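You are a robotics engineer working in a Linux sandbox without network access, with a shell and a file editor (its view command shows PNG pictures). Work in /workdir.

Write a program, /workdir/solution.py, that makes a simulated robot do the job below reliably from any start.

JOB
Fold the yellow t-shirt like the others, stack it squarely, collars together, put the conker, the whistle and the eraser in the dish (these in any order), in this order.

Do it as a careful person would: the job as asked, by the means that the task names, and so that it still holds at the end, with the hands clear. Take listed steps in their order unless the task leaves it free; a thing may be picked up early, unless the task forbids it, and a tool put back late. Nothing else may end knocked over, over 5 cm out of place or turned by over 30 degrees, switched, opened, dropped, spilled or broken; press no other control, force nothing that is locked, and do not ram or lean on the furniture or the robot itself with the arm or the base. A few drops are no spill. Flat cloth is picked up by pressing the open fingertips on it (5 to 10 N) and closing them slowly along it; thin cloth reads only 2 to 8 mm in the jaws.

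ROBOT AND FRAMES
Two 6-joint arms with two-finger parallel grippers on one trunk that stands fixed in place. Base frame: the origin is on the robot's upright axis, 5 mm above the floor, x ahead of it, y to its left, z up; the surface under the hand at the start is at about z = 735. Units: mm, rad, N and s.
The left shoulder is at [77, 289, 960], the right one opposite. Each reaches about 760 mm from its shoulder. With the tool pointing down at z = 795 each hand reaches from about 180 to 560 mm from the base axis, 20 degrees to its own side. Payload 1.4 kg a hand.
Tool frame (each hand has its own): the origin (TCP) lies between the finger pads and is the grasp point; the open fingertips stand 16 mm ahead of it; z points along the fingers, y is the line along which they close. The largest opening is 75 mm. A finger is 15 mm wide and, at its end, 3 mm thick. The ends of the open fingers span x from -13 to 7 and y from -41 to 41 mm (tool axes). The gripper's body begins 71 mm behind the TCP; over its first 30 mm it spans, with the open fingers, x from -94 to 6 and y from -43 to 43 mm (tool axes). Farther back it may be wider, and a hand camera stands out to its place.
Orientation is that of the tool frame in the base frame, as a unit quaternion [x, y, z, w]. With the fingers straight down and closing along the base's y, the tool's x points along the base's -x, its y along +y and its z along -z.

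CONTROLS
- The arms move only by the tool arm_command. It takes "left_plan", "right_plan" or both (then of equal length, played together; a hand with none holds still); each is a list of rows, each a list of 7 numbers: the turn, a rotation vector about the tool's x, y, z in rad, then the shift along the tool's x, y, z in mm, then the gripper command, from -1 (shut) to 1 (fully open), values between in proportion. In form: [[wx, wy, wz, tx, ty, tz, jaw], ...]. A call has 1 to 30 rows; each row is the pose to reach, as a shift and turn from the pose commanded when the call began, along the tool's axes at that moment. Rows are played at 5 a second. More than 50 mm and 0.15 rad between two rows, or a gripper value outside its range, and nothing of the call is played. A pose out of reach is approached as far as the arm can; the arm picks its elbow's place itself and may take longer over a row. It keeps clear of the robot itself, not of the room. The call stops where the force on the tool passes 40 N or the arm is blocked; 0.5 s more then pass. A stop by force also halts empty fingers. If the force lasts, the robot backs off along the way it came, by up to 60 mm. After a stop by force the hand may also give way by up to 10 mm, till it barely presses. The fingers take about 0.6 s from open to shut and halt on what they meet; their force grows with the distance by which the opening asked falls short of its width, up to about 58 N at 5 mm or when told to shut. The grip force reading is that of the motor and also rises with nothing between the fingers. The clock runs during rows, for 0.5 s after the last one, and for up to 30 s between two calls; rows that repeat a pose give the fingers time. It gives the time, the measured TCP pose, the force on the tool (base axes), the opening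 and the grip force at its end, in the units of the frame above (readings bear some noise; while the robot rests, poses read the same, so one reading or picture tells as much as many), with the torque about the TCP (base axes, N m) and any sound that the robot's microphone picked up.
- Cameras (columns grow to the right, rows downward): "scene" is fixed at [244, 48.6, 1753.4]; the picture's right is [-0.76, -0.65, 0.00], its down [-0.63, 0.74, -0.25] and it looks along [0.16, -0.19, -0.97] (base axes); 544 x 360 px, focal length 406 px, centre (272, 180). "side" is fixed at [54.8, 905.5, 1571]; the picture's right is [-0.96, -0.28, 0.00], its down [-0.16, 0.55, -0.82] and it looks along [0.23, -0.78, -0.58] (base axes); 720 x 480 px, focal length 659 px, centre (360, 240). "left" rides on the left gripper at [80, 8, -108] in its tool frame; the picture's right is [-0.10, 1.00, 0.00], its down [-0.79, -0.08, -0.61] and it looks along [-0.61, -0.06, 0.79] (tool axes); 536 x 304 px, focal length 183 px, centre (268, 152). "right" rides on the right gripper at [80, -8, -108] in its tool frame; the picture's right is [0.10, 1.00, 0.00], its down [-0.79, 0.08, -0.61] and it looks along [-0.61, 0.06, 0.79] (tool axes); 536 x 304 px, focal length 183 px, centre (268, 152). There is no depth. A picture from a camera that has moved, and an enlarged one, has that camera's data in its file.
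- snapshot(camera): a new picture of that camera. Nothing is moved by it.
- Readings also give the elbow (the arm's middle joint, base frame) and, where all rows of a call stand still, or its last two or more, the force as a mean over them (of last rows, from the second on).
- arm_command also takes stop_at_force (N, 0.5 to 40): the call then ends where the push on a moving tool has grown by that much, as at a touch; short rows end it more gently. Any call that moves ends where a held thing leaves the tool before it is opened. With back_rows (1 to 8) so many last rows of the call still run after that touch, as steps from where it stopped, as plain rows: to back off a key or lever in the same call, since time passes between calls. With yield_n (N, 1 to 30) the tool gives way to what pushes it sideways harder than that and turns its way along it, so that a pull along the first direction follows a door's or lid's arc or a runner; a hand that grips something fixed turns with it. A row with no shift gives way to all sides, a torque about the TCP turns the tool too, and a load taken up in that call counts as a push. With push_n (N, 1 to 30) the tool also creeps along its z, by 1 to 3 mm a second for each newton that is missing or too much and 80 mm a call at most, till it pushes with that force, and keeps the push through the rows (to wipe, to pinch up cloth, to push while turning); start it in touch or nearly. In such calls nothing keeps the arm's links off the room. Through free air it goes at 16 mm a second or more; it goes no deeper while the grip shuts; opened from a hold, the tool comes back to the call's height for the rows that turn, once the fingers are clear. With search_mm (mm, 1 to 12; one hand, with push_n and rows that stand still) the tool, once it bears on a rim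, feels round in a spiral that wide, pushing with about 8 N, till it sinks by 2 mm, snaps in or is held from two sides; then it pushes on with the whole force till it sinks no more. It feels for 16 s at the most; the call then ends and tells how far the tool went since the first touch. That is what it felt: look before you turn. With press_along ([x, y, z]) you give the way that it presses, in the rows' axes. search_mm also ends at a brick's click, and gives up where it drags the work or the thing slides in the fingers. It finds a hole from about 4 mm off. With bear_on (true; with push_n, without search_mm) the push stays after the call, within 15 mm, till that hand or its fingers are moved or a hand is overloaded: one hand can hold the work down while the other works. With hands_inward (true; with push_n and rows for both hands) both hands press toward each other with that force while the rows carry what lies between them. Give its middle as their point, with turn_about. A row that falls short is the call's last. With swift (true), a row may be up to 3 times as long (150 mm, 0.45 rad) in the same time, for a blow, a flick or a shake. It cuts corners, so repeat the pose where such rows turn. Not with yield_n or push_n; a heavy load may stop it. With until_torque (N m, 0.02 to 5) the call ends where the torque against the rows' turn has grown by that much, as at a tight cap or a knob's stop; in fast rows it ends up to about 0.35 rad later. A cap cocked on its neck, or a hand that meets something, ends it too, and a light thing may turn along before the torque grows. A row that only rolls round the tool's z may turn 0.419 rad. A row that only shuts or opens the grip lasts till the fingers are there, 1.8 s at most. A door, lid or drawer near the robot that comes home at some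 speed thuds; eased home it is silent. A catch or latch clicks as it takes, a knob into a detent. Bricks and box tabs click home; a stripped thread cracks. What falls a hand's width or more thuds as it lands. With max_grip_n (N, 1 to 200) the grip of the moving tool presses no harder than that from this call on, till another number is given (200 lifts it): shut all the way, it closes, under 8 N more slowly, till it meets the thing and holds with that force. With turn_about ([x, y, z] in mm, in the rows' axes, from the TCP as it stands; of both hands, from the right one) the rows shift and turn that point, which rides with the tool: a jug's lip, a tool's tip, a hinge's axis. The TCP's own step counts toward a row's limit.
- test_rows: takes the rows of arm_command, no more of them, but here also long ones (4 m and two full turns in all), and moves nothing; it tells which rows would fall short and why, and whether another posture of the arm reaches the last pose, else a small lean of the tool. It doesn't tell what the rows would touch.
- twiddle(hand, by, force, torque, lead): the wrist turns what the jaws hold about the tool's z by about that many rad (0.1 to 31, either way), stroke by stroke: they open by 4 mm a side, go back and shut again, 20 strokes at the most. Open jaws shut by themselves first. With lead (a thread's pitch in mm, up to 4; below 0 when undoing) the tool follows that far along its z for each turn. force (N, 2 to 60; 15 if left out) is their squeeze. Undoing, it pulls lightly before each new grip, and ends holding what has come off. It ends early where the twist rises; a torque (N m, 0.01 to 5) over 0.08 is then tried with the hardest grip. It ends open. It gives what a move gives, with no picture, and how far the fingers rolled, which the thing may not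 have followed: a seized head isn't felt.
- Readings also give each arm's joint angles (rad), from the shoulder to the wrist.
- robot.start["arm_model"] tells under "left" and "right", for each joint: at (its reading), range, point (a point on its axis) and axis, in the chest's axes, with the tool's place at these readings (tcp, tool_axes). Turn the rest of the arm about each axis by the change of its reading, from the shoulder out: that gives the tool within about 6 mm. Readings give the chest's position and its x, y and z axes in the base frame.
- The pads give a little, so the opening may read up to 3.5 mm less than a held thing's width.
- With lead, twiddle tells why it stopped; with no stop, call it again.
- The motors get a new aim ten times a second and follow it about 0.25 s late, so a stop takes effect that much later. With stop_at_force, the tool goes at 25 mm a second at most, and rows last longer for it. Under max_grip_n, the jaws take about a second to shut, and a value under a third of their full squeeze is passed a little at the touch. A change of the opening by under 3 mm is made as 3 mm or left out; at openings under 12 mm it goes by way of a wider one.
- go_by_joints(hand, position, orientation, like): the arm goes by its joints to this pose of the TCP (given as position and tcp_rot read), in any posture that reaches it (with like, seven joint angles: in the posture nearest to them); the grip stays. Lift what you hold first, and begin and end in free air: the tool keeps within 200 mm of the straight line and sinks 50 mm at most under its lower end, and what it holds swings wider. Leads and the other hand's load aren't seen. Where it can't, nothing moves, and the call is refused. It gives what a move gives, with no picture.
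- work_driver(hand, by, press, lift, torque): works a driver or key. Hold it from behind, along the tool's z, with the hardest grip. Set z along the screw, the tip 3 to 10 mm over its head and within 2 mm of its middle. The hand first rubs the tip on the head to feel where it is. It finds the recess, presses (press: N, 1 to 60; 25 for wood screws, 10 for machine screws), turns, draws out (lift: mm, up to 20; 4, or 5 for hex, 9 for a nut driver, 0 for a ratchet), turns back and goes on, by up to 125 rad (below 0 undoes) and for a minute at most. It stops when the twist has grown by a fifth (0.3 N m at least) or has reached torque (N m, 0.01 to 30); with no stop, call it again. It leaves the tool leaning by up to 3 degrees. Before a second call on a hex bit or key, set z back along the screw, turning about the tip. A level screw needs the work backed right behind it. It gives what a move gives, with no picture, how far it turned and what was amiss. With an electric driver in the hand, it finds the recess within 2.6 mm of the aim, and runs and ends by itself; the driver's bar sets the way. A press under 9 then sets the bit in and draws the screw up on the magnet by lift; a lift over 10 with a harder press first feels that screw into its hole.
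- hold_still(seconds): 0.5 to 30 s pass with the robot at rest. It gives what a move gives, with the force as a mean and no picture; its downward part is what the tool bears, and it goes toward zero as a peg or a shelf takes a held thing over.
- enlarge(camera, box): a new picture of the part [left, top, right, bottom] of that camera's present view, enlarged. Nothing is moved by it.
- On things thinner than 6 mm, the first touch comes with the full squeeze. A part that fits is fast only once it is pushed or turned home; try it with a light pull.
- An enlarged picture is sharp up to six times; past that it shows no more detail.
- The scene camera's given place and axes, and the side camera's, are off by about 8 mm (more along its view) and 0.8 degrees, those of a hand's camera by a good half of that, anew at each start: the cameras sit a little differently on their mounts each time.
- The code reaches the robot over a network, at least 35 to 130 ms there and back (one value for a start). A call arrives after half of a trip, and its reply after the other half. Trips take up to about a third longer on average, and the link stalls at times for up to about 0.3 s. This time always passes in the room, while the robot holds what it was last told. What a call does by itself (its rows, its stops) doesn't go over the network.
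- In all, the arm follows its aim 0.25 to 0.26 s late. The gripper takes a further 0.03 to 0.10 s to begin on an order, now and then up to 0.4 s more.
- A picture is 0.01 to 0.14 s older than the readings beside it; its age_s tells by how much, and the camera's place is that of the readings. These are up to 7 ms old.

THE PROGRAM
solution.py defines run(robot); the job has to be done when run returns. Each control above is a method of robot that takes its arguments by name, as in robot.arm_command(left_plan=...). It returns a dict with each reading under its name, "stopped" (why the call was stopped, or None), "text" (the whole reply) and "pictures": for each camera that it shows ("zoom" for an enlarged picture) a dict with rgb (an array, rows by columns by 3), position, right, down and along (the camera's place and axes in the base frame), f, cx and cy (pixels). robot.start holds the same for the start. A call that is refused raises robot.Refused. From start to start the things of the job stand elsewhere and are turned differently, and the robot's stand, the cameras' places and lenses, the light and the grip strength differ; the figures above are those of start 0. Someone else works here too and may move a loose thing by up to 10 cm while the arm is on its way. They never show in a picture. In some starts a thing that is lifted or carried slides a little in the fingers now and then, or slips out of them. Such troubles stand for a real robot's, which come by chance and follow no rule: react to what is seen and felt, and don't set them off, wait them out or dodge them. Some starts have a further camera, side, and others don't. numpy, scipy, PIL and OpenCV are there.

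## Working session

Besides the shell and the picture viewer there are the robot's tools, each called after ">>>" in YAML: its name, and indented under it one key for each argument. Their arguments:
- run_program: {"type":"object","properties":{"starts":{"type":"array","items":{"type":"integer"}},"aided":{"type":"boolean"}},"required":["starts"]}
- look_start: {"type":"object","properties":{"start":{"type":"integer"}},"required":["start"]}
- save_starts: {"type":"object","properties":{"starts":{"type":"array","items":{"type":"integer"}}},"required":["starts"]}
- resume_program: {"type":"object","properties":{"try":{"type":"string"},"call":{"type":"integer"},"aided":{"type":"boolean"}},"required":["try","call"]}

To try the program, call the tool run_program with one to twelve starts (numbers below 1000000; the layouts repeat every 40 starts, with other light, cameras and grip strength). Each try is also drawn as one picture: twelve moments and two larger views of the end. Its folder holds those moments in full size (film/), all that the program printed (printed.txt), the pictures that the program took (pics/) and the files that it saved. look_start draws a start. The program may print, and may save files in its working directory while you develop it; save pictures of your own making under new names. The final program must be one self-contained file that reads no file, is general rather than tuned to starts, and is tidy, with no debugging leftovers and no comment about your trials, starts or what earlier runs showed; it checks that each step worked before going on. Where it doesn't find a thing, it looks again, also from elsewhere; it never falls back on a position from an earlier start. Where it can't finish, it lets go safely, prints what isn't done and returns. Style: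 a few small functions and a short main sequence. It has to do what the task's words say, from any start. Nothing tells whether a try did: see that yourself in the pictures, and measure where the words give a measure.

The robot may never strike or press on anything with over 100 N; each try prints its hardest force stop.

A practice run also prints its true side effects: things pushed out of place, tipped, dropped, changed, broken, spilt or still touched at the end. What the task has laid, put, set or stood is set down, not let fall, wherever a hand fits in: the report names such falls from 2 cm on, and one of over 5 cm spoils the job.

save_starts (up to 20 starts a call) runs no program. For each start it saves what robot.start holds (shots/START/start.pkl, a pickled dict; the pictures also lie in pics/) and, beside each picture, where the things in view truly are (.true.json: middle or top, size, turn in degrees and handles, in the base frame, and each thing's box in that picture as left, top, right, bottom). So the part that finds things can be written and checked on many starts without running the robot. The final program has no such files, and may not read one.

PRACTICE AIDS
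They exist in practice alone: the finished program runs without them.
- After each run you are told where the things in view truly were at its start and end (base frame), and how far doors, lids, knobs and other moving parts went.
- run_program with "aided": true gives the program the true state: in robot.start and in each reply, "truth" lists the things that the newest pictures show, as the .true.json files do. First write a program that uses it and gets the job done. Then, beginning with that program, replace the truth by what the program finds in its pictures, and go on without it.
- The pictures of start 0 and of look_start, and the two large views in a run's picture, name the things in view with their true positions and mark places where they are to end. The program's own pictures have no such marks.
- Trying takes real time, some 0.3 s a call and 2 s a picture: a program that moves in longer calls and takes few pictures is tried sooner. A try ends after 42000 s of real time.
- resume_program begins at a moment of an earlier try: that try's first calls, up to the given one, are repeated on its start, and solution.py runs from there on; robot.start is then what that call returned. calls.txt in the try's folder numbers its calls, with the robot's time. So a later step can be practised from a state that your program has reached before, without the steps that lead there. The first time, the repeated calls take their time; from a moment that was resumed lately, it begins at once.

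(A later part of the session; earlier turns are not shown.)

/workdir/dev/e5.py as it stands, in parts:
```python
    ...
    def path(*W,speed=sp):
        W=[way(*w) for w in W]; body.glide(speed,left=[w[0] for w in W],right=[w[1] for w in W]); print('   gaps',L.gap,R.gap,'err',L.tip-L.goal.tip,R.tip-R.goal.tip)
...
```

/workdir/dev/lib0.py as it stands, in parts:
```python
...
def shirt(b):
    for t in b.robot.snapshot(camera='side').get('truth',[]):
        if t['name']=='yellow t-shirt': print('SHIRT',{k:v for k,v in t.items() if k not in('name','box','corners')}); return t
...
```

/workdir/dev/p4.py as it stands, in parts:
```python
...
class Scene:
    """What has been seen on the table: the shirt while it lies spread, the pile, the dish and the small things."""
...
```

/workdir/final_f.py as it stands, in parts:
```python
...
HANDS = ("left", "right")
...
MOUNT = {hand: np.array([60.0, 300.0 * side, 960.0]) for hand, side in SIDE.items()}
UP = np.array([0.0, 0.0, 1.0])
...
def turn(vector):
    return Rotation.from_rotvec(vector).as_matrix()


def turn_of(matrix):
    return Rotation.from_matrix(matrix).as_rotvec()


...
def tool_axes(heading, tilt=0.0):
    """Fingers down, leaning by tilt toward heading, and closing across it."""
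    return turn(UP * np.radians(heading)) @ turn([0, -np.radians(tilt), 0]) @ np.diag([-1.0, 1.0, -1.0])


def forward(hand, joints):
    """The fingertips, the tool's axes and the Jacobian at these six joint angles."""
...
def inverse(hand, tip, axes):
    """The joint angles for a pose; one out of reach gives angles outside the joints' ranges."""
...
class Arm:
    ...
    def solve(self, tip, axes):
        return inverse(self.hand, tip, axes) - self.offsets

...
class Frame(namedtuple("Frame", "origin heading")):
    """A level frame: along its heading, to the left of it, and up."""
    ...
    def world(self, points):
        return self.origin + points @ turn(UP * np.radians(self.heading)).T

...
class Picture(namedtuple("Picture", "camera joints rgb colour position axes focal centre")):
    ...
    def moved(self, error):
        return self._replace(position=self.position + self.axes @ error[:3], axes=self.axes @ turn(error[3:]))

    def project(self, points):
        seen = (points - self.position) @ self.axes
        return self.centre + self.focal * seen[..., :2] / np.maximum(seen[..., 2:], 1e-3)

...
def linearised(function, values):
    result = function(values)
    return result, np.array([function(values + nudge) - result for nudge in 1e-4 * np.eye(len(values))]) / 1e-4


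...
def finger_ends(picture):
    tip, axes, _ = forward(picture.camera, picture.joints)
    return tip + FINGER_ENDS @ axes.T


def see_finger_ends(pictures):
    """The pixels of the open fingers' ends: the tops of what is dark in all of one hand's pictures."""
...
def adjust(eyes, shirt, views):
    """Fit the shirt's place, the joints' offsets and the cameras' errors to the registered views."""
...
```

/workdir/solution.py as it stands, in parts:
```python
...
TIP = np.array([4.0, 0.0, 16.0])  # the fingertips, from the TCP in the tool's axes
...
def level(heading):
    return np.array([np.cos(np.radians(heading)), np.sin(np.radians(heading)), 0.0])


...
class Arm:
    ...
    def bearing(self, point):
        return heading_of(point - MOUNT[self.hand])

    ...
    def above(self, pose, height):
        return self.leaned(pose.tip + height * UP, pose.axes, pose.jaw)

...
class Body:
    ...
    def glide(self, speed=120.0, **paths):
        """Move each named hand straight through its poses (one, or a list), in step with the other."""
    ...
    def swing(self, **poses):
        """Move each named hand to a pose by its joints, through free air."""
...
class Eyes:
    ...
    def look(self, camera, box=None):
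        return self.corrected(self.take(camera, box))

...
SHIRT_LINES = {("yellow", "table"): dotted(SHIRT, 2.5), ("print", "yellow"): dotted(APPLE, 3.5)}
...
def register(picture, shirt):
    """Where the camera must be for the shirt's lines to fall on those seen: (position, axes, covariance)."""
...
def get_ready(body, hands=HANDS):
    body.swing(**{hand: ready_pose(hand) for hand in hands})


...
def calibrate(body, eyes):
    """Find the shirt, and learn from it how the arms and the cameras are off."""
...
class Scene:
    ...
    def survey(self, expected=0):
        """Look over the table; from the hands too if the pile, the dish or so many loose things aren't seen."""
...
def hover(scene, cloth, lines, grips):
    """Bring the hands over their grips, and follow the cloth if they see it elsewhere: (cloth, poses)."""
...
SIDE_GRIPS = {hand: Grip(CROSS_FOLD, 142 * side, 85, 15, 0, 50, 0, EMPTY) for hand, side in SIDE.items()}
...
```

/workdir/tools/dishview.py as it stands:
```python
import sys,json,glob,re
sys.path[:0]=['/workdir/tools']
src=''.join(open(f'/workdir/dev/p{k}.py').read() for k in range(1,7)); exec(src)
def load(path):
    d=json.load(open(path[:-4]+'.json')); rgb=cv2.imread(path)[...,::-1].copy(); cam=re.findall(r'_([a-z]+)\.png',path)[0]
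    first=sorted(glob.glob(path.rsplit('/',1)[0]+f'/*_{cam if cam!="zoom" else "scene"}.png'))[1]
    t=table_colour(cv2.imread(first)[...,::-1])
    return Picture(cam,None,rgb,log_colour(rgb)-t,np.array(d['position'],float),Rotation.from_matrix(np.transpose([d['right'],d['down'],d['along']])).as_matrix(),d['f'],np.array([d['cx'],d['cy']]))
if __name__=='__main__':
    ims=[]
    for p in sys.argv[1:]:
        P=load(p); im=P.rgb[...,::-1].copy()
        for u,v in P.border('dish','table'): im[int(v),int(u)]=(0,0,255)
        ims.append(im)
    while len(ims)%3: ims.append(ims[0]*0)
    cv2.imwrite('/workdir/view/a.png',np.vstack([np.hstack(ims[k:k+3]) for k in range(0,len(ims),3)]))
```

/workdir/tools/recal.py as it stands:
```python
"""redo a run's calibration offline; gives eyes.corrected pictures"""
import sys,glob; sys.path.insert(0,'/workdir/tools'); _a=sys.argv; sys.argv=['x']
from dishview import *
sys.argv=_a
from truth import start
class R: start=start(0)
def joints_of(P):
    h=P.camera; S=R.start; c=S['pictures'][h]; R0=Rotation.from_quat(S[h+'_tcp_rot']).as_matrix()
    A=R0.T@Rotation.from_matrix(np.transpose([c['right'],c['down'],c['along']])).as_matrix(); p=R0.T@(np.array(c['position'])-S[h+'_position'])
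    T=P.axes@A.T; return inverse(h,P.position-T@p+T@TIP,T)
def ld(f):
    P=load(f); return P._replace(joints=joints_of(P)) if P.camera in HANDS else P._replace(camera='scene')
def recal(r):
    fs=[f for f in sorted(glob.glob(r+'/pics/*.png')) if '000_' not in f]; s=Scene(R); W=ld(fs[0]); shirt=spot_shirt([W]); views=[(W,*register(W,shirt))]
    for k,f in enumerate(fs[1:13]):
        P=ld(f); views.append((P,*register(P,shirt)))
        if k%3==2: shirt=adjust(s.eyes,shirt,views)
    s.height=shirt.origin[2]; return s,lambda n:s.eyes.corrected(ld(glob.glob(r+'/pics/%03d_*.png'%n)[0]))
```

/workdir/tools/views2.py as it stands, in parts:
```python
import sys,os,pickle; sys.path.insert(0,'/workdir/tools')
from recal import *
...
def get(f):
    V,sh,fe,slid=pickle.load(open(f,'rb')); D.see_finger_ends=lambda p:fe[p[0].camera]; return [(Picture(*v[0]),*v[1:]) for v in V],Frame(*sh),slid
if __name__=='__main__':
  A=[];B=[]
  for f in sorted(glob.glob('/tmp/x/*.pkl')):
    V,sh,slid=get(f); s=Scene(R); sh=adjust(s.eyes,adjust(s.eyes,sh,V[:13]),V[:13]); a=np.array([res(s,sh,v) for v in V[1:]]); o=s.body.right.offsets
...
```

View /workdir/view/a.png

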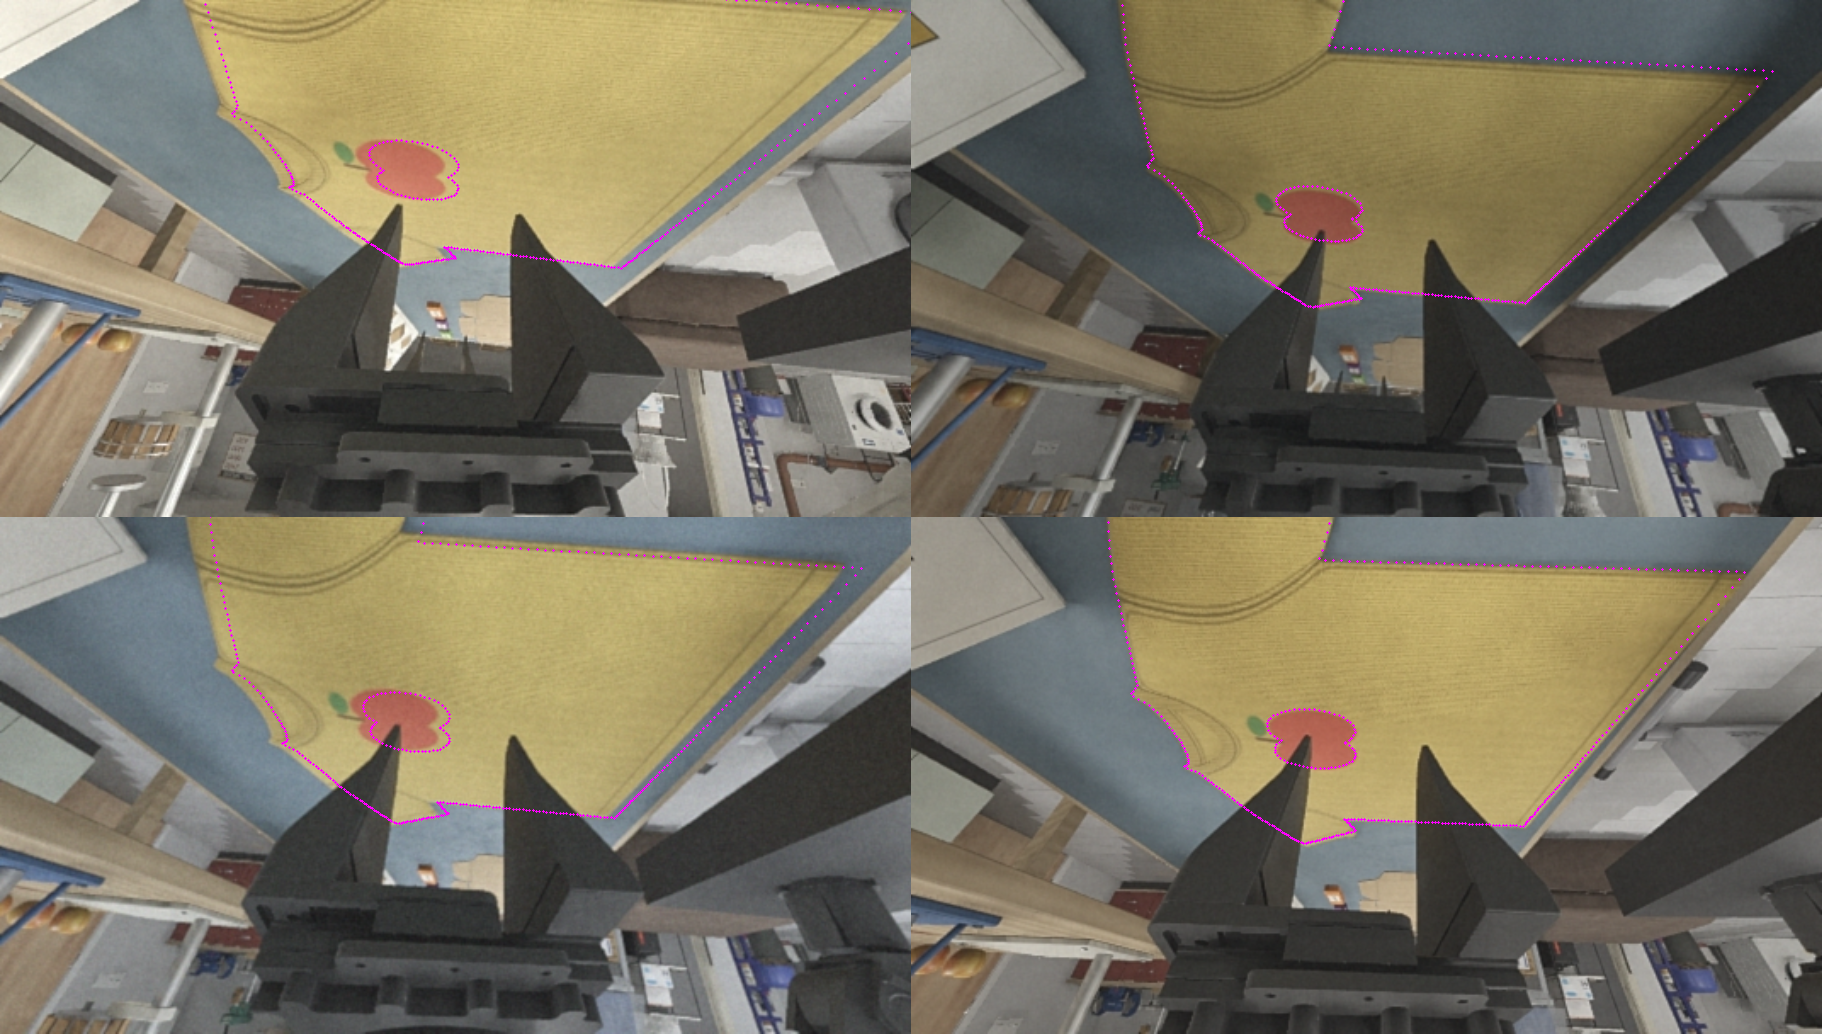

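```bash
cd /workdir && sed -n 40,56p runs/052_start747/calls.txt | cut -c1-250; python3 - <<'E'
import pickle,numpy as np
np.set_printoptions(precision=1,suppress=True,linewidth=200)
rows=pickle.load(open('/tmp/rows.pkl','rb'))
for N in sorted({r[0] for r in rows},key=lambda n:n%40):
    R=[r for r in rows if r[0]==N]
    print(N,N%40,'right dq0',np.array([r[3][0] for r in R if 6<=r[1]<12 or r[1]==13]),'left',np.array([r[3][0] for r in R if r[1]<6]),R[13][5])
E
cat dev/x0.py | head -80
```

```text
40 64.4 s snapshot
41 64.5 s snapshot
42 65.9 s arm_command
43 70.9 s arm_command
44 72.4 s arm_command
45 77.9 s arm_command
46 81.8 s arm_command
47 84.4 s arm_command
48 89.0 s arm_command
49 91.4 s arm_command
50 94.5 s arm_command
51 94.6 s snapshot
52 94.7 s enlarge
53 94.8 s snapshot
54 94.9 s snapshot
55 94.9 s enlarge
56 98.3 s arm_command
724 4 right dq0 [ 0.1  0.5  0.3  0.1  0.1 -0.2  0.1] left [-0.2  0.  -0.  -0.1  0.2  0.1] [-0.4  1.8 -2.2  3.   1.2  0.4]
725 5 right dq0 [ 0.   0.3  0.3  0.   0.1 -0.2 -0.7] left [-0.1 -0.1  0.1 -0.1  0.3  0.2] [-0.2 -0.4  0.5 -1.  -0.  -2.7]
727 7 right dq0 [-0.1  0.6  0.  -0.1  0.3 -0.2 -0.1] left [-0.2 -0.3  0.   0.1  0.3  0.1] [-0.2  0.9 -0.8  2.1  1.2  1.3]
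728 8 right dq0 [ 0.1  0.4  0.3  0.   0.   0.1 -0.1] left [-0.1 -0.2 -0.1 -0.2  0.4  0.3] [ 1.1 -1.7  2.4 -2.8  0.6  2.4]
729 9 right dq0 [-0.   0.6  0.5  0.   0.1 -0.2 -0.1] left [-0.2 -0.2  0.2 -0.   0.1  0. ] [-1.1  1.4 -1.6  2.9 -0.7  3.9]
730 10 right dq0 [-0.   0.7  0.1 -0.1  0.2 -0.4  0.2] left [-0.   0.2  0.1 -0.2  0.2  0. ] [-0.7  1.4 -1.8  2.7  0.9  0.3]
731 11 right dq0 [ 0.   0.7  0.3  0.1  0.1 -0.3 -0.3] left [-0.3 -0.5 -0.1  0.1  0.2  0.3] [-0.9  2.7 -3.   5.6  1.1 -0.8]
732 12 right dq0 [ 0.4  0.6  0.3 -0.   0.1 -0.2 -0. ] left [ 0.1 -0.  -0.1 -0.3  0.4  0.3] [ 1.3 -0.6  1.2 -1.2  2.4  1.9]
733 13 right dq0 [ 0.   1.   0.4 -0.   0.2 -0.5  0.3] left [-0.2  0.2  0.  -0.1  0.1  0.1] [-1.   3.  -4.3  5.4  1.5 -3.3]
734 14 right dq0 [ 0.1  0.9  0.3  0.3  0.2 -0.4  0. ] left [-0.1  0.3 -0.   0.   0.3  0. ] [-0.3  0.1  0.1  0.4  1.5  2.8]
735 15 right dq0 [ 0.2  0.3  0.1 -0.   0.2  0.1  0. ] left [-0.3  0.2 -0.  -0.3  0.3  0.1] [-0.3  1.  -1.5  2.3 -0.6  2.4]
736 16 right dq0 [ 0.3  0.1  0.2 -0.   0.2  0.1  0.3] left [-0.1  0.4  0.2 -0.2  0.2 -0. ] [-0.2 -0.9  1.2 -1.6 -0.4  0.3]
737 17 right dq0 [ 0.1  0.5  0.3  0.1  0.1 -0.2 -0.1] left [-0.2  0.4 -0.1 -0.2  0.2  0.1] [ 0.6 -0.3  0.6 -0.9  1.6  1.5]
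738 18 right dq0 [-0.1  1.   0.2  0.   0.2 -0.3  0.6] left [-0.2 -0.5 -0.   0.1  0.2  0.2] [-1.1  1.9 -1.7  4.7 -0.2 -3.1]
739 19 right dq0 [ 0.2  0.3  0.1  0.3  0.1  0.2 -0.1] left [ 0.1 -0.5 -0.1 -0.2  0.2  0.2] [ 1.5 -1.9  3.2 -4.2  0.7  3.4]
700 20 right dq0 [ 0.2  0.4  0.2  0.1  0.1  0.2 -0.1] left [-0.2 -0.5 -0.1 -0.   0.3  0.4] [ 0.6 -0.3  1.2 -1.7 -0.  -0.8]
740 20 right dq0 [ 0.2  0.3  0.2  0.   0.1  0.3 -0.1] left [-0.2 -0.8 -0.1  0.1  0.3  0.4] [ 0.4 -0.5  1.4 -1.7 -0.2 -0.5]
701 21 right dq0 [ 0.1  0.3  0.3  0.1  0.1 -0.2  0.2] left [-0.   0.1 -0.  -0.1  0.1  0.2] [ 0.2 -1.3  2.5 -3.8 -0.5 -1.9]
741 21 right dq0 [ 0.1  0.2  0.3  0.1  0.1 -0.1 -0.1] left [-0.3 -0.1 -0.1  0.1  0.2  0.1] [ 0.1 -1.6  3.  -4.2 -0.3 -1.6]
702 22 right dq0 [-0.   0.6  0.3  0.   0.1 -0.3 -0.1] left [-0.1 -0.2  0.2 -0.2  0.4  0.2] [-0.1 -0.4  0.4 -0.1  0.  -2.3]
742 22 right dq0 [ 0.1  0.5  0.4 -0.   0.1 -0.2 -0.2] left [-0.  -0.3  0.  -0.1  0.3  0.2] [-0.1 -0.1  0.   0.   0.  -1.9]
703 23 right dq0 [-0.1  0.6  0.3 -0.   0.1 -0.5 -0. ] left [-0.2  0.2 -0.  -0.1  0.1  0.2] [-0.6  2.1 -2.9  3.8  0.4  3.2]
743 23 right dq0 [ 0.   0.8  0.2  0.2  0.  -0.4  0.1] left [-0.3  0.2 -0.  -0.2  0.2  0.2] [-0.7  2.1 -3.2  4.2  0.4  3.1]
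744 24 right dq0 [ 0.3  0.4  0.2  0.2 -0.1  0.2 -0.2] left [ 0.  -0.2  0.2 -0.1  0.1 -0. ] [-0.7  0.6 -1.   1.5 -1.2 -0. ]
745 25 right dq0 [ 0.2  0.5  0.6  0.1  0.2 -0.2 -0. ] left [-0.1 -0.4  0.1 -0.1  0.3  0.2] [-0.2  0.4 -0.   0.2 -0.5  2.1]
746 26 right dq0 [ 0.1  0.2  0.2  0.   0.2 -0.2  0.1] left [-0.2  0.3  0.  -0.2  0.3  0.1] [-1.4  0.3 -0.3  2.6 -2.7 -1.3]
747 27 right dq0 [ 0.   1.1  0.4  0.   0.3 -0.6  0.9] left [-0.1  0.2 -0.  -0.2  0.2  0.1] [-0.7  2.9 -3.   7.1  1.6 -2.6]
748 28 right dq0 [-0.   0.6  0.4  0.1  0.2 -0.3 -0.6] left [-0.2  0.2 -0.  -0.1  0.2  0.1] [-1.1  1.1 -0.9  2.  -0.   1. ]
750 30 right dq0 [ 0.2  0.1  0.4  0.1  0.3 -0.2 -0.6] left [-0.1  0.2 -0.1 -0.2  0.2  0.3] [ 0.2 -0.6  1.1 -0.7 -0.7 -1.9]
751 31 right dq0 [ 0.1  0.5  0.2 -0.   0.1 -0.2  0. ] left [ 1.   0.4 -0.3 -0.7  0.2  0.2] [-0.2  2.4 -3.2  3.9  0.9 -1.7]
752 32 right dq0 [ 0.   0.2  0.3  0.   0.1 -0.2 -0. ] left [ 0.2  0.2 -0.2 -0.5  0.2  0.2] [ 0.8 -0.6  1.1 -1.2  0.3 -0.2]
753 33 right dq0 [-0.1  0.6  0.4  0.   0.2 -0.1 -0.1] left [-0.1 -0.1  0.  -0.2  0.3  0.1] [-0.1  0.  -0.   1.2  0.7 -1.3]
754 34 right dq0 [ 0.2  0.7  0.4  0.2  0.2 -0.4  1.2] left [-0.1 -0.3  0.1 -0.   0.3  0. ] [-1.2  1.2 -0.7  3.5 -0.  -2.4]
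755 35 right dq0 [-0.   0.3  0.  -0.   0.1  0.2 -0.5] left [-0.1 -0.3  0.  -0.2  0.3  0.2] [ 1.1 -0.9  1.7 -2.6  1.   2.1]
756 36 right dq0 [ 0.   0.5  0.3  0.1  0.1 -0.   0.1] left [-0.1 -0.2 -0.  -0.1  0.3  0.1] [ 0.2 -0.5  0.9 -0.7  0.5  2.4]
758 38 right dq0 [ 0.1  0.2  0.4  0.1  0.2 -0.2  0.2] left [-0.1  0.3  0.1 -0.   0.2  0.1] [ 0.1  0.8 -1.   0.4  1.7 -5.1]
759 39 right dq0 [ 0.2  0.9  0.9 -0.1 -0.  -0.5  1.3] left [-0.3  0.4  1.2 -0.1 -0.1  0. ] [-1.5  2.  -2.1  4.9 -1.4 -5. ]

import sys,pickle,traceback
np.set_printoptions(precision=1,suppress=True,linewidth=200)
class X: pass
def tilt_of(axes): return np.degrees(np.arccos(-axes[2, 2]))
def truth_all(robot):
    T={}
    for c in('scene','side'):
        if c in X.cams:
            for t in robot.snapshot(camera=c).get('truth',[]): T[t['name']]=t
    return T
def true_shirt(T):
    t=T['yellow t-shirt']; c=np.array(t['own_corners']); o=(c[0]+c[1])/2; o[2]=T['conker']['foot_top_z'][0]
    return Frame(o,heading_of(np.array(t['neck'])-o))
def zoom(cam,P,rad,tag=None):
    if cam not in X.cams: return
    c=X.cams[cam]; d=np.asarray(P)-c['position']; z=d@c['along']; u,v=c['cx']+c['f']*(d@c['right'])/z,c['cy']+c['f']*(d@c['down'])/z
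    r=rad*c['f']/z; H,W=c['rgb'].shape[:2]; r=min(r,H/2-1,W/3-1); u=np.clip(u,1.5*r,W-1.5*r); v=np.clip(v,r,H-r)
    try: rep=X.robot.enlarge(camera=cam,box=[int(u-1.5*r),int(v-r),int(u+1.5*r),int(v+r)])
    except X.robot.Refused as e: print('zoom refused',e); return
    if tag: cv2.imwrite(f'x_{tag}_{cam}.png',rep['pictures']['zoom']['rgb'][...,::-1])
    return rep
def snap(cam,tag):
    if cam=='side' and cam not in X.cams: return
    rep=X.robot.snapshot(camera=cam); cv2.imwrite(f'x_{tag}_{cam}.png',rep['pictures'][cam]['rgb'][...,::-1]); return rep
def report(tag,rep,F):
    for t in (rep or {}).get('truth',[]):
        if t['name']=='yellow t-shirt':
            print('SHIRT',tag,'corners',F.local(np.array(t['own_corners'])).round().astype(int).tolist(),'neck',F.local(np.array(t['neck'])).round(),'top',round(t['top_z']-F.origin[2]),'open',t.get('lies_open'),'size',t.get('size')); pickle.dump(rep['truth'],open(tag+'.pkl','wb')); return t
def wrap(name,before=None,after=None):
    f=globals()[name]
    def g(*a,**k):
        if before: before(*a,**k)
        r=f(*a,**k)
        if after: after(r,*a,**k)
        return r
    globals()[name]=g
def top_view(scene,tag='top'):
    pic=X.eyes.close_up(scene.pile.at(0,0,70),230); ch=Chart(Frame(scene.pile.at(0,0,78),scene.pile.heading),160,150,1.0)
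    im=np.uint8(pic.sample(pic.rgb,ch.points)).transpose(1,0,2)[::-1,::-1,::-1].copy()
    cv2.rectangle(im,(150-95,160-115),(150+95,160+115),(255,0,255),1); cv2.imwrite(f'x_{tag}.png',im)
    L=scene.pile.local(next(pic.blobs('yellow',scene.height+81)).points); print('FINAL',L.min(0)[:2].round(),L.max(0)[:2].round(),np.ptp(L,axis=0)[:2].round())
def instrument():
    global spot_shirt,register,adjust,relocate,lies_square
    X.n=X.c=0
    def cal0(body,eyes): X.body,X.eyes=body,eyes
    def cal(shirt,body,eyes):
        if X.fake: return
        X.T=truth_all(X.robot); pickle.dump(list(X.T.values()),open('first.pkl','wb'))
        try: X.true=true_shirt(X.T)
        except KeyError: X.true=shirt
        print('CAL',shirt.origin-X.true.origin,round(shirt.heading-X.true.heading,1),np.degrees(body.left.offsets),np.degrees(body.right.offsets))
    wrap('calibrate',cal0,cal)
    wrap('plan_doubled',None,lambda h,scene,fl,pl:print('PLAN',h.at(425,77)[:2].round(),h.heading,'rS',round(X.body.right.stretch(h.at(425,77))),'block',sum(covered(h,t.core) for t in scene.things),'places',np.sum(~covered(h,pl+[0,15,0]))))
    wrap('way_over',None,lambda w,*a:(w[:2,1]!=WAY[:2,1]).any() and print('WAY',w[:2,1]))
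    if X.fake:
        X.T=truth_all(X.robot); spot_shirt=lambda p:true_shirt(X.T); register=lambda *a:(); adjust=lambda e,s,v:s; lies_square=lambda s:True
        real=relocate; relocate=lambda p,l,f:real(p,l,f) if l is DISH_LINES else f
        return
    fits=[]; wrap('fit_outline',None,lambda r,*a:fits.append(r[0]))
    def rel(r,p,l,f):
        name,at=('dish',(0,0)) if l is DISH_LINES else ('shirt',(230,0)) if l is SHIRT_LINES else ('half',(335,85))
        print('SEEN',name,p[0].camera[0],round(max(fits)*12/sum(map(len,l.values())),1),r and f.local(r.at(*at))[:2].round(),r and round(r.heading-f.heading)); fits.clear()
    wrap('relocate',None,rel)
    def closed(r,body,cloth,grips,poses,force):
        for h,p in poses.items(): print('PINCH',h,body.arms[h].gap,round(heading_of(-p.axes[:,0])-cloth.heading),round(tilt_of(p.axes))); X.n+=1; X.pics and snap(h,'p%d'%X.n)
    wrap('close_on',None,closed)
    def carried(r,body,*a):
        X.c+=1; tag=['2hang',None,'6hang','6b','7over',None][X.c-1]
        if not tag: print('HOLD',body.left.gap,body.right.gap)
        elif X.pics: zoom('side' if 'side' in X.cams else 'scene',(body.left.tip+body.right.tip)/2*[1,1,0]+[0,0,900],260,tag)
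    wrap('carry_cloth',None,carried)
    wrap('fold_across',None,lambda h,*a:report('half',zoom('scene',h.at(335,0),290,'3half'),h))
    def stacked(r,scene): zoom('side',scene.pile.at(0,0,60),160,'9end'); report('end',zoom('scene',scene.pile.at(0,0,60),170,'9end'),scene.pile); top_view(scene)
    wrap('pat_flat',None,stacked)
    def appr(r,scene,thing,hands): X.grasp=r; print('THING',r[1].hand[0],thing.core[:2].round(),round(thing.length),round(thing.width),(r[0].core-thing.core)[:2].round(),'h',round(heading_of(-r[2].axes[:,0])),r[3])
    wrap('approach',None,appr)
    real_take=take
    def logged_take(*a):
        X.grasp=None
```

```bash
cd /workdir && cat > tools/views5.py <<'E'
import sys; sys.path.insert(0,'/workdir/tools')
from views2 import *
def Q0(h): return inverse(h,MOUNT[h]+[320,0,-100],tool_axes(0))
def grav(h,q):
    tip,ax,J=forward(h,q)
    return J[2]/300  # lever of a load at the tip
def true_pose(h,q,p,M):
    dq=p['off'].copy()
    if 'gain' in p: dq=dq+p['gain']*(q-Q0C[h])
    if 'grav' in p: dq=dq+p['grav']*(grav(h,q)-G0[h])
    tip,ax,_=forward(h,q+dq)
    if 'tool' in p: tip=tip+ax@p['tool'][:3]; ax=ax@turn(p['tool'][3:])
    if 'world' in p: tip=tip+p['world'][:3]; ax=turn(p['world'][3:])@ax
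    if 'base' in p: T=turn(p['base'][3:]); tip=MOUNT[h]+T@(tip-MOUNT[h])+p['base'][:3]; ax=T@ax
    return tip,ax
Q0C={h:Q0(h) for h in HANDS}; G0={h:grav(h,Q0C[h]) for h in HANDS}; US={h:forward(h,Q0C[h])[2] for h in HANDS}
def cam(P,p,M):
    rt,ra,_=forward(P.camera,P.joints); tip,ax=true_pose(P.camera,P.joints,p,M); T=ax@ra.T
    return P._replace(position=tip+T@(P.position-rt),axes=T@P.axes).moved(p['cam']),tip
def fit(V,sh,h,M,p0):
    names=list(M); play=np.diag(np.repeat([1.5,0.004],3)**2); W=[np.linalg.inv(np.linalg.cholesky(v[3]+play)) for v in V]; fe=D.see_finger_ends([V[0][0]])
    un=lambda x:dict(zip(names,x.reshape(-1,6)))
    def mis(x):
        p=un(x); parts=[(US[h]@p[n] if n=='off' else p[n])/M[n] for n in names]
        P=V[5][0]; parts.append((P.moved(p['cam']).project(finger_ends(P))-fe).ravel())
        for (P,pos,ax,_),w in zip(V,W):
            C,_=cam(P,p,M); parts.append(w@np.r_[(sh.world(pos)-C.position)@C.axes,turn_of(C.axes.T@turn(UP*np.radians(sh.heading))@ax)])
        return np.concatenate(parts)
    x=np.concatenate([p0.get(n,np.zeros(6)) for n in names])
    for _ in range(2):
        m,J=linearised(mis,x); w=J/(1+(m/3)**2); x=x-np.linalg.solve(w@J.T,w@m)
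    m=mis(x); return un(x),np.sum(9*np.log(1+(m/3)**2))
def resid(v,p,sh,M):
    P,pos,ax,_=v; C,tip=cam(P,p,M); A=turn(UP*np.radians(sh.heading))@ax
    return np.r_[sh.world(pos)+A@C.axes.T@(tip-C.position)-tip,np.degrees(turn_of(A@C.axes.T))]
r3=lambda a,b:np.repeat([a,b],3)
B=dict(off=r3(5,.05),cam=r3(4,.007))
MODELS=dict(now=B,tool={**B,'tool':r3(5,.05)},world={**B,'world':r3(5,.05)},base={**B,'base':r3(10,.03)},gain={**B,'gain':np.full(6,.04)},grav={**B,'grav':np.full(6,.04)})
if __name__=='__main__':
  if not os.path.exists('/tmp/sh.pkl'):
    S={}
    for f in sorted(glob.glob('/tmp/x/*.pkl')):
        V,sh,slid=get(f); s=Scene(R); sh=adjust(s.eyes,adjust(s.eyes,sh,V[:13]),V[:13]); S[f]=(tuple(sh),{h:dict(off=s.body.arms[h].offsets,cam=s.eyes.errors[h]) for h in HANDS})
    pickle.dump(S,open('/tmp/sh.pkl','wb'))
  S=pickle.load(open('/tmp/sh.pkl','rb')); out={m:[] for m in MODELS}
  for f,(sh,p0) in S.items():
    V,_,_=get(f); sh=Frame(*sh); line=''
    for m,M in MODELS.items():
        p,c=fit(V[7:13],sh,'right',M,p0['right']); r=resid(V[14],p,sh,M); out[m].append([c,*r]); line+=f' {m} {c:3.0f} {r[:3].round()}'
    print(int(f[-7:-4])%40,re.sub(r'\. *',' ',line),flush=True)
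  for m in out: a=np.array(out[m]); print(m,a[:,0].mean().round(1),np.sqrt((a[:,1:]**2).mean(0)))
E
time python3 tools/views5.py
```

```text
20  now  37 [-0 -3 -1 ] tool  33 [ 0 -2 -0 ] world  20 [ 1 -2 1 ] base  20 [ 2 -2 -2 ] gain  25 [-4 -3 -4 ] grav  33 [ 0 -3 3 ]
21  now  33 [-0 -0 2 ] tool  32 [-0 -0 2 ] world  15 [ 1 -1 2 ] base  19 [ 1 -1 1 ] gain  23 [-1 -0 1 ] grav  30 [-0 -0 2 ]
22  now  36 [ 1 -1 -3 ] tool  35 [ 1 -1 -3 ] world  24 [ 1 -1 -3 ] base  25 [ 2 -2 -3 ] gain  24 [-1 -2 -5 ] grav  34 [ 1 -1 -3 ]
23  now  34 [ 1 -0 1 ] tool  32 [1 0 1 ] world  25 [ 2 -1 1 ] base  27 [ 2 -1 0 ] gain  26 [ 1 -1 1 ] grav  32 [ 1 -0 1 ]
4  now  43 [-1 -1 -0 ] tool  39 [-0 -0 -0 ] world  19 [-0 -1 -0 ] base  20 [ 0 -2 -1 ] gain  35 [-1 -1 -0 ] grav  40 [-0 -0 0 ]
5  now  29 [ 3 -5 -1 ] tool  27 [ 3 -5 -0 ] world  13 [ 4 -4 -0 ] base  15 [ 4 -5 -1 ] gain  19 [ 1 -6 -2 ] grav  28 [ 3 -5 0 ]
7  now  33 [ 2 -1 -0 ] tool  32 [ 2 -0 0 ] world  26 [ 2 -1 -0 ] base  27 [ 3 -1 -1 ] gain  24 [-0 -2 -4 ] grav  30 [ 2 -0 -1 ]
8  now  37 [-3 -4 -0 ] tool  33 [-2 -4 0 ] world  25 [-2 -4 1 ] base  28 [-2 -4 -1 ] gain  28 [-4 -6 -1 ] grav  33 [-3 -5 2 ]
9  now  38 [2 1 1 ] tool  35 [2 2 1 ] world  26 [3 1 1 ] base  28 [3 0 0 ] gain  31 [ 2 1 -1 ] grav  35 [3 1 2 ]
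10  now  45 [-1 -0 -0 ] tool  42 [-1 1 1 ] world  34 [-1 -1 -0 ] base  33 [-1 -0 -1 ] gain  34 [-2 -1 -1 ] grav  40 [-1 1 -0 ]
11  now  57 [-4 -4 -5 ] tool  51 [-5 -4 -4 ] world  46 [-3 -5 -4 ] base  43 [-2 -5 -5 ] gain  47 [-5 -5 -5 ] grav  57 [-4 -4 -5 ]
12  now  33 [-1 -2 -3 ] tool  29 [-1 -1 -3 ] world  18 [ 0 -1 -3 ] base  19 [ 1 -2 -4 ] gain  26 [-5 -5 -8 ] grav  28 [-1 -2 -1 ]
13  now  52 [-3 1 1 ] tool  48 [-3 2 2 ] world  34 [-2 1 1 ] base  31 [-1 0 0 ] gain  39 [-4 -1 -2 ] grav  51 [-3 1 2 ]
14  now  37 [ 1 0 -2 ] tool  35 [ 2 1 -2 ] world  19 [ 2 1 -2 ] base  19 [ 2 -1 -4 ] gain  28 [ -4 -4 -14 ] grav  35 [ 1 0 -1 ]
15  now  35 [-0 -1 2 ] tool  31 [-0 -1 2 ] world  22 [ 0 -2 2 ] base  20 [ 1 -2 1 ] gain  29 [-0 -1 2 ] grav  31 [ 0 -1 3 ]
16  now  24 [-4 -2 -2 ] tool  21 [-3 -1 -1 ] world  14 [-3 -2 -1 ] base  15 [-3 -2 -3 ] gain  16 [-6 -4 -4 ] grav  19 [-4 -2 0 ]
17  now  39 [ 1 -1 -2 ] tool  38 [ 1 -1 -2 ] world  22 [ 2 -1 -1 ] base  27 [ 2 -2 -3 ] gain  31 [-1 -3 -4 ] grav  37 [ 1 -1 -0 ]
18  now  51 [-5 4 -1 ] tool  47 [-5 4 -1 ] world  45 [-5 3 -1 ] base  44 [-4 3 -2 ] gain  33 [-6 3 -3 ] grav  51 [-5 4 -3 ]
19  now  57 [ 3 1 -1 ] tool  50 [ 3 3 -1 ] world  43 [ 5 1 -1 ] base  48 [ 4 1 -1 ] gain  36 [ 1 1 -2 ] grav  47 [ 3 1 -1 ]
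20  now  38 [-0 -3 -1 ] tool  34 [ 0 -1 -0 ] world  19 [ 2 -2 1 ] base  20 [ 3 -2 -2 ] gain  25 [-4 -4 -5 ] grav  31 [ 0 -3 3 ]
21  now  44 [-0 -2 2 ] tool  43 [ 0 -2 2 ] world  27 [ 1 -3 2 ] base  32 [ 1 -3 2 ] gain  26 [-1 -3 1 ] grav  37 [-0 -3 3 ]
22  now  35 [ 2 -2 -2 ] tool  33 [ 2 -1 -1 ] world  18 [ 3 -1 -1 ] base  20 [ 4 -2 -2 ] gain  23 [-0 -3 -4 ] grav  33 [ 2 -2 1 ]
23  now  46 [0 0 1 ] tool  42 [0 0 1 ] world  34 [ 1 -0 1 ] base  35 [ 1 -1 0 ] gain  37 [ 0 -0 1 ] grav  44 [0 0 1 ]
24  now  36 [ 2 -0 0 ] tool  31 [3 1 0 ] world  25 [ 4 -0 -0 ] base  26 [ 4 -1 -1 ] gain  31 [ 2 -0 -0 ] grav  32 [ 3 -1 -0 ]
25  now  45 [ 2 0 -2 ] tool  42 [ 2 2 -1 ] world  24 [ 3 1 -2 ] base  24 [ 3 -0 -3 ] gain  33 [-3 -3 -9 ] grav  43 [2 0 1 ]
26  now  43 [-4 -3 3 ] tool  37 [-4 -2 3 ] world  32 [-4 -3 3 ] base  33 [-4 -3 2 ] gain  33 [-4 -3 3 ] grav  38 [-4 -2 4 ]
27  now  71 [-10 3 0 ] tool  66 [-10 4 1 ] world  54 [-10 2 0 ] base  48 [-10 1 -2 ] gain  52 [-15 -1 -11 ] grav  67 [-10 3 1 ]
28  now  48 [ 0 -4 0 ] tool  45 [ 1 -4 1 ] world  30 [ 1 -4 1 ] base  31 [ 1 -5 0 ] gain  37 [-0 -5 -1 ] grav  45 [ 0 -4 1 ]
30  now  39 [ 1 -4 -1 ] tool  37 [ 1 -4 -1 ] world  24 [ 2 -3 -0 ] base  21 [ 2 -4 -2 ] gain  32 [ 1 -4 -1 ] grav  38 [ 1 -4 -1 ]
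31  now  38 [1 1 0 ] tool  35 [1 1 1 ] world  26 [2 0 1 ] base  29 [ 2 -0 -0 ] gain  27 [1 0 0 ] grav  33 [1 1 1 ]
32  now  34 [ 0 -1 2 ] tool  32 [ 1 -0 2 ] world  21 [ 1 -1 2 ] base  24 [ 1 -1 1 ] gain  25 [ 0 -1 2 ] grav  29 [ 0 -1 2 ]
33  now  40 [ 2 -1 -2 ] tool  34 [ 2 0 -1 ] world  26 [ 3 -1 -1 ] base  27 [ 3 -1 -2 ] gain  24 [-0 -2 -5 ] grav  32 [ 3 -0 -1 ]
34  now  54 [-9 6 -2 ] tool  51 [-9 7 -1 ] world  35 [-9 5 -3 ] base  32 [-8 3 -4 ] gain  38 [-16 -2 -22 ] grav  48 [-9 5 -4 ]
35  now  32 [ 2 -3 2 ] tool  29 [ 3 -3 2 ] world  20 [ 3 -3 2 ] base  23 [ 3 -4 1 ] gain  22 [ 2 -3 2 ] grav  28 [ 2 -3 3 ]
36  now  39 [ 0 -0 2 ] tool  38 [0 0 2 ] world  24 [ 1 -0 2 ] base  26 [ 1 -1 1 ] gain  30 [-1 0 2 ] grav  36 [-0 -0 2 ]
38  now  40 [-0 0 0 ] tool  35 [0 2 1 ] world  21 [ 1 -0 0 ] base  23 [ 1 -1 -1 ] gain  25 [-1 -2 -2 ] grav  38 [-0 0 2 ]
39  now  65 [-9 6 2 ] tool  59 [-9 7 3 ] world  58 [-8 6 2 ] base  55 [-8 7 2 ] gain  51 [-11 7 -1 ] grav  61 [-8 7 -1 ]
now 41.5 [3.4 2.6 1.7 0.3 0.3 0.5]
tool 38.1 [3.4 2.7 1.7 0.3 0.3 0.5]
world 27.3 [3.5 2.4 1.7 0.3 0.3 0.5]
base 28.1 [3.4 2.6 2.1 0.3 0.3 0.4]
gain 30.4 [4.7 3.1 5.7 0.6 0.8 0.6]
grav 38.0 [3.3 2.6 2.1 0.3 0.3 0.5]
real	0m49.002s
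user	0m49.149s
sys	0m0.032s
```

```bash
cd /workdir && cat dev/p[1-6].py > solution.py && cat >> solution.py <<'E'

def run(robot):
    np.set_printoptions(precision=2,suppress=True,linewidth=200)
    scene=Scene(robot); body=scene.body; shirt=scene.shirt=calibrate(body,scene.eyes); scene.height=shirt.origin[2]; scene.survey(3); arm=body.right
    def show(tag):
        C=scene.eyes.look('right'); pos,ax,_=register(C,shirt); A=turn(UP*np.radians(shirt.heading))@ax; tip,_,J=forward('right',arm.measured+arm.offsets)
        r=np.r_[shirt.world(pos)+A@C.axes.T@(tip-C.position)-tip,turn_of(A@C.axes.T)]
        aim=inverse('right',arm.command[0]+arm.command[1]@TIP,arm.command[1])
        print(f'{tag:8s} q0 {np.degrees(arm.measured[0]):.2f} aim-q',np.degrees(aim-arm.measured),'tip',r[:3].round(1),'rot',np.degrees(r[3:]).round(1),'dq0',np.degrees(np.linalg.solve(J,r))[0].round(2))
    _,poses=hover(scene,shirt,SHIRT_LINES,SIDE_GRIPS); p=poses['right']; show('hover')
    body.glide(200,right=arm.above(p,70)); show('down')
    for d in (-6,-12,-30,-24,-18,0,6,12,30,0):
        q=arm.above(p._replace(tip=p.tip+d*level(arm.bearing(p.tip)+90)),130); body.glide(60,right=q); show(f'side {d}')
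    for k in range(2):
        get_ready(body,['right']); body.swing(right=arm.above(p,130)); show('swing')
    body.glide(200,right=arm.above(p._replace(tip=p.tip-100*level(arm.bearing(p.tip)+90)),130)); body.glide(230,right=arm.above(p,130)); show('fast +')
    body.glide(200,right=arm.above(p._replace(tip=p.tip+100*level(arm.bearing(p.tip)+90)),130)); body.glide(230,right=arm.above(p,130)); show('fast -')
    raise RuntimeError('experiment only')
E
```

```text
(no output)
```

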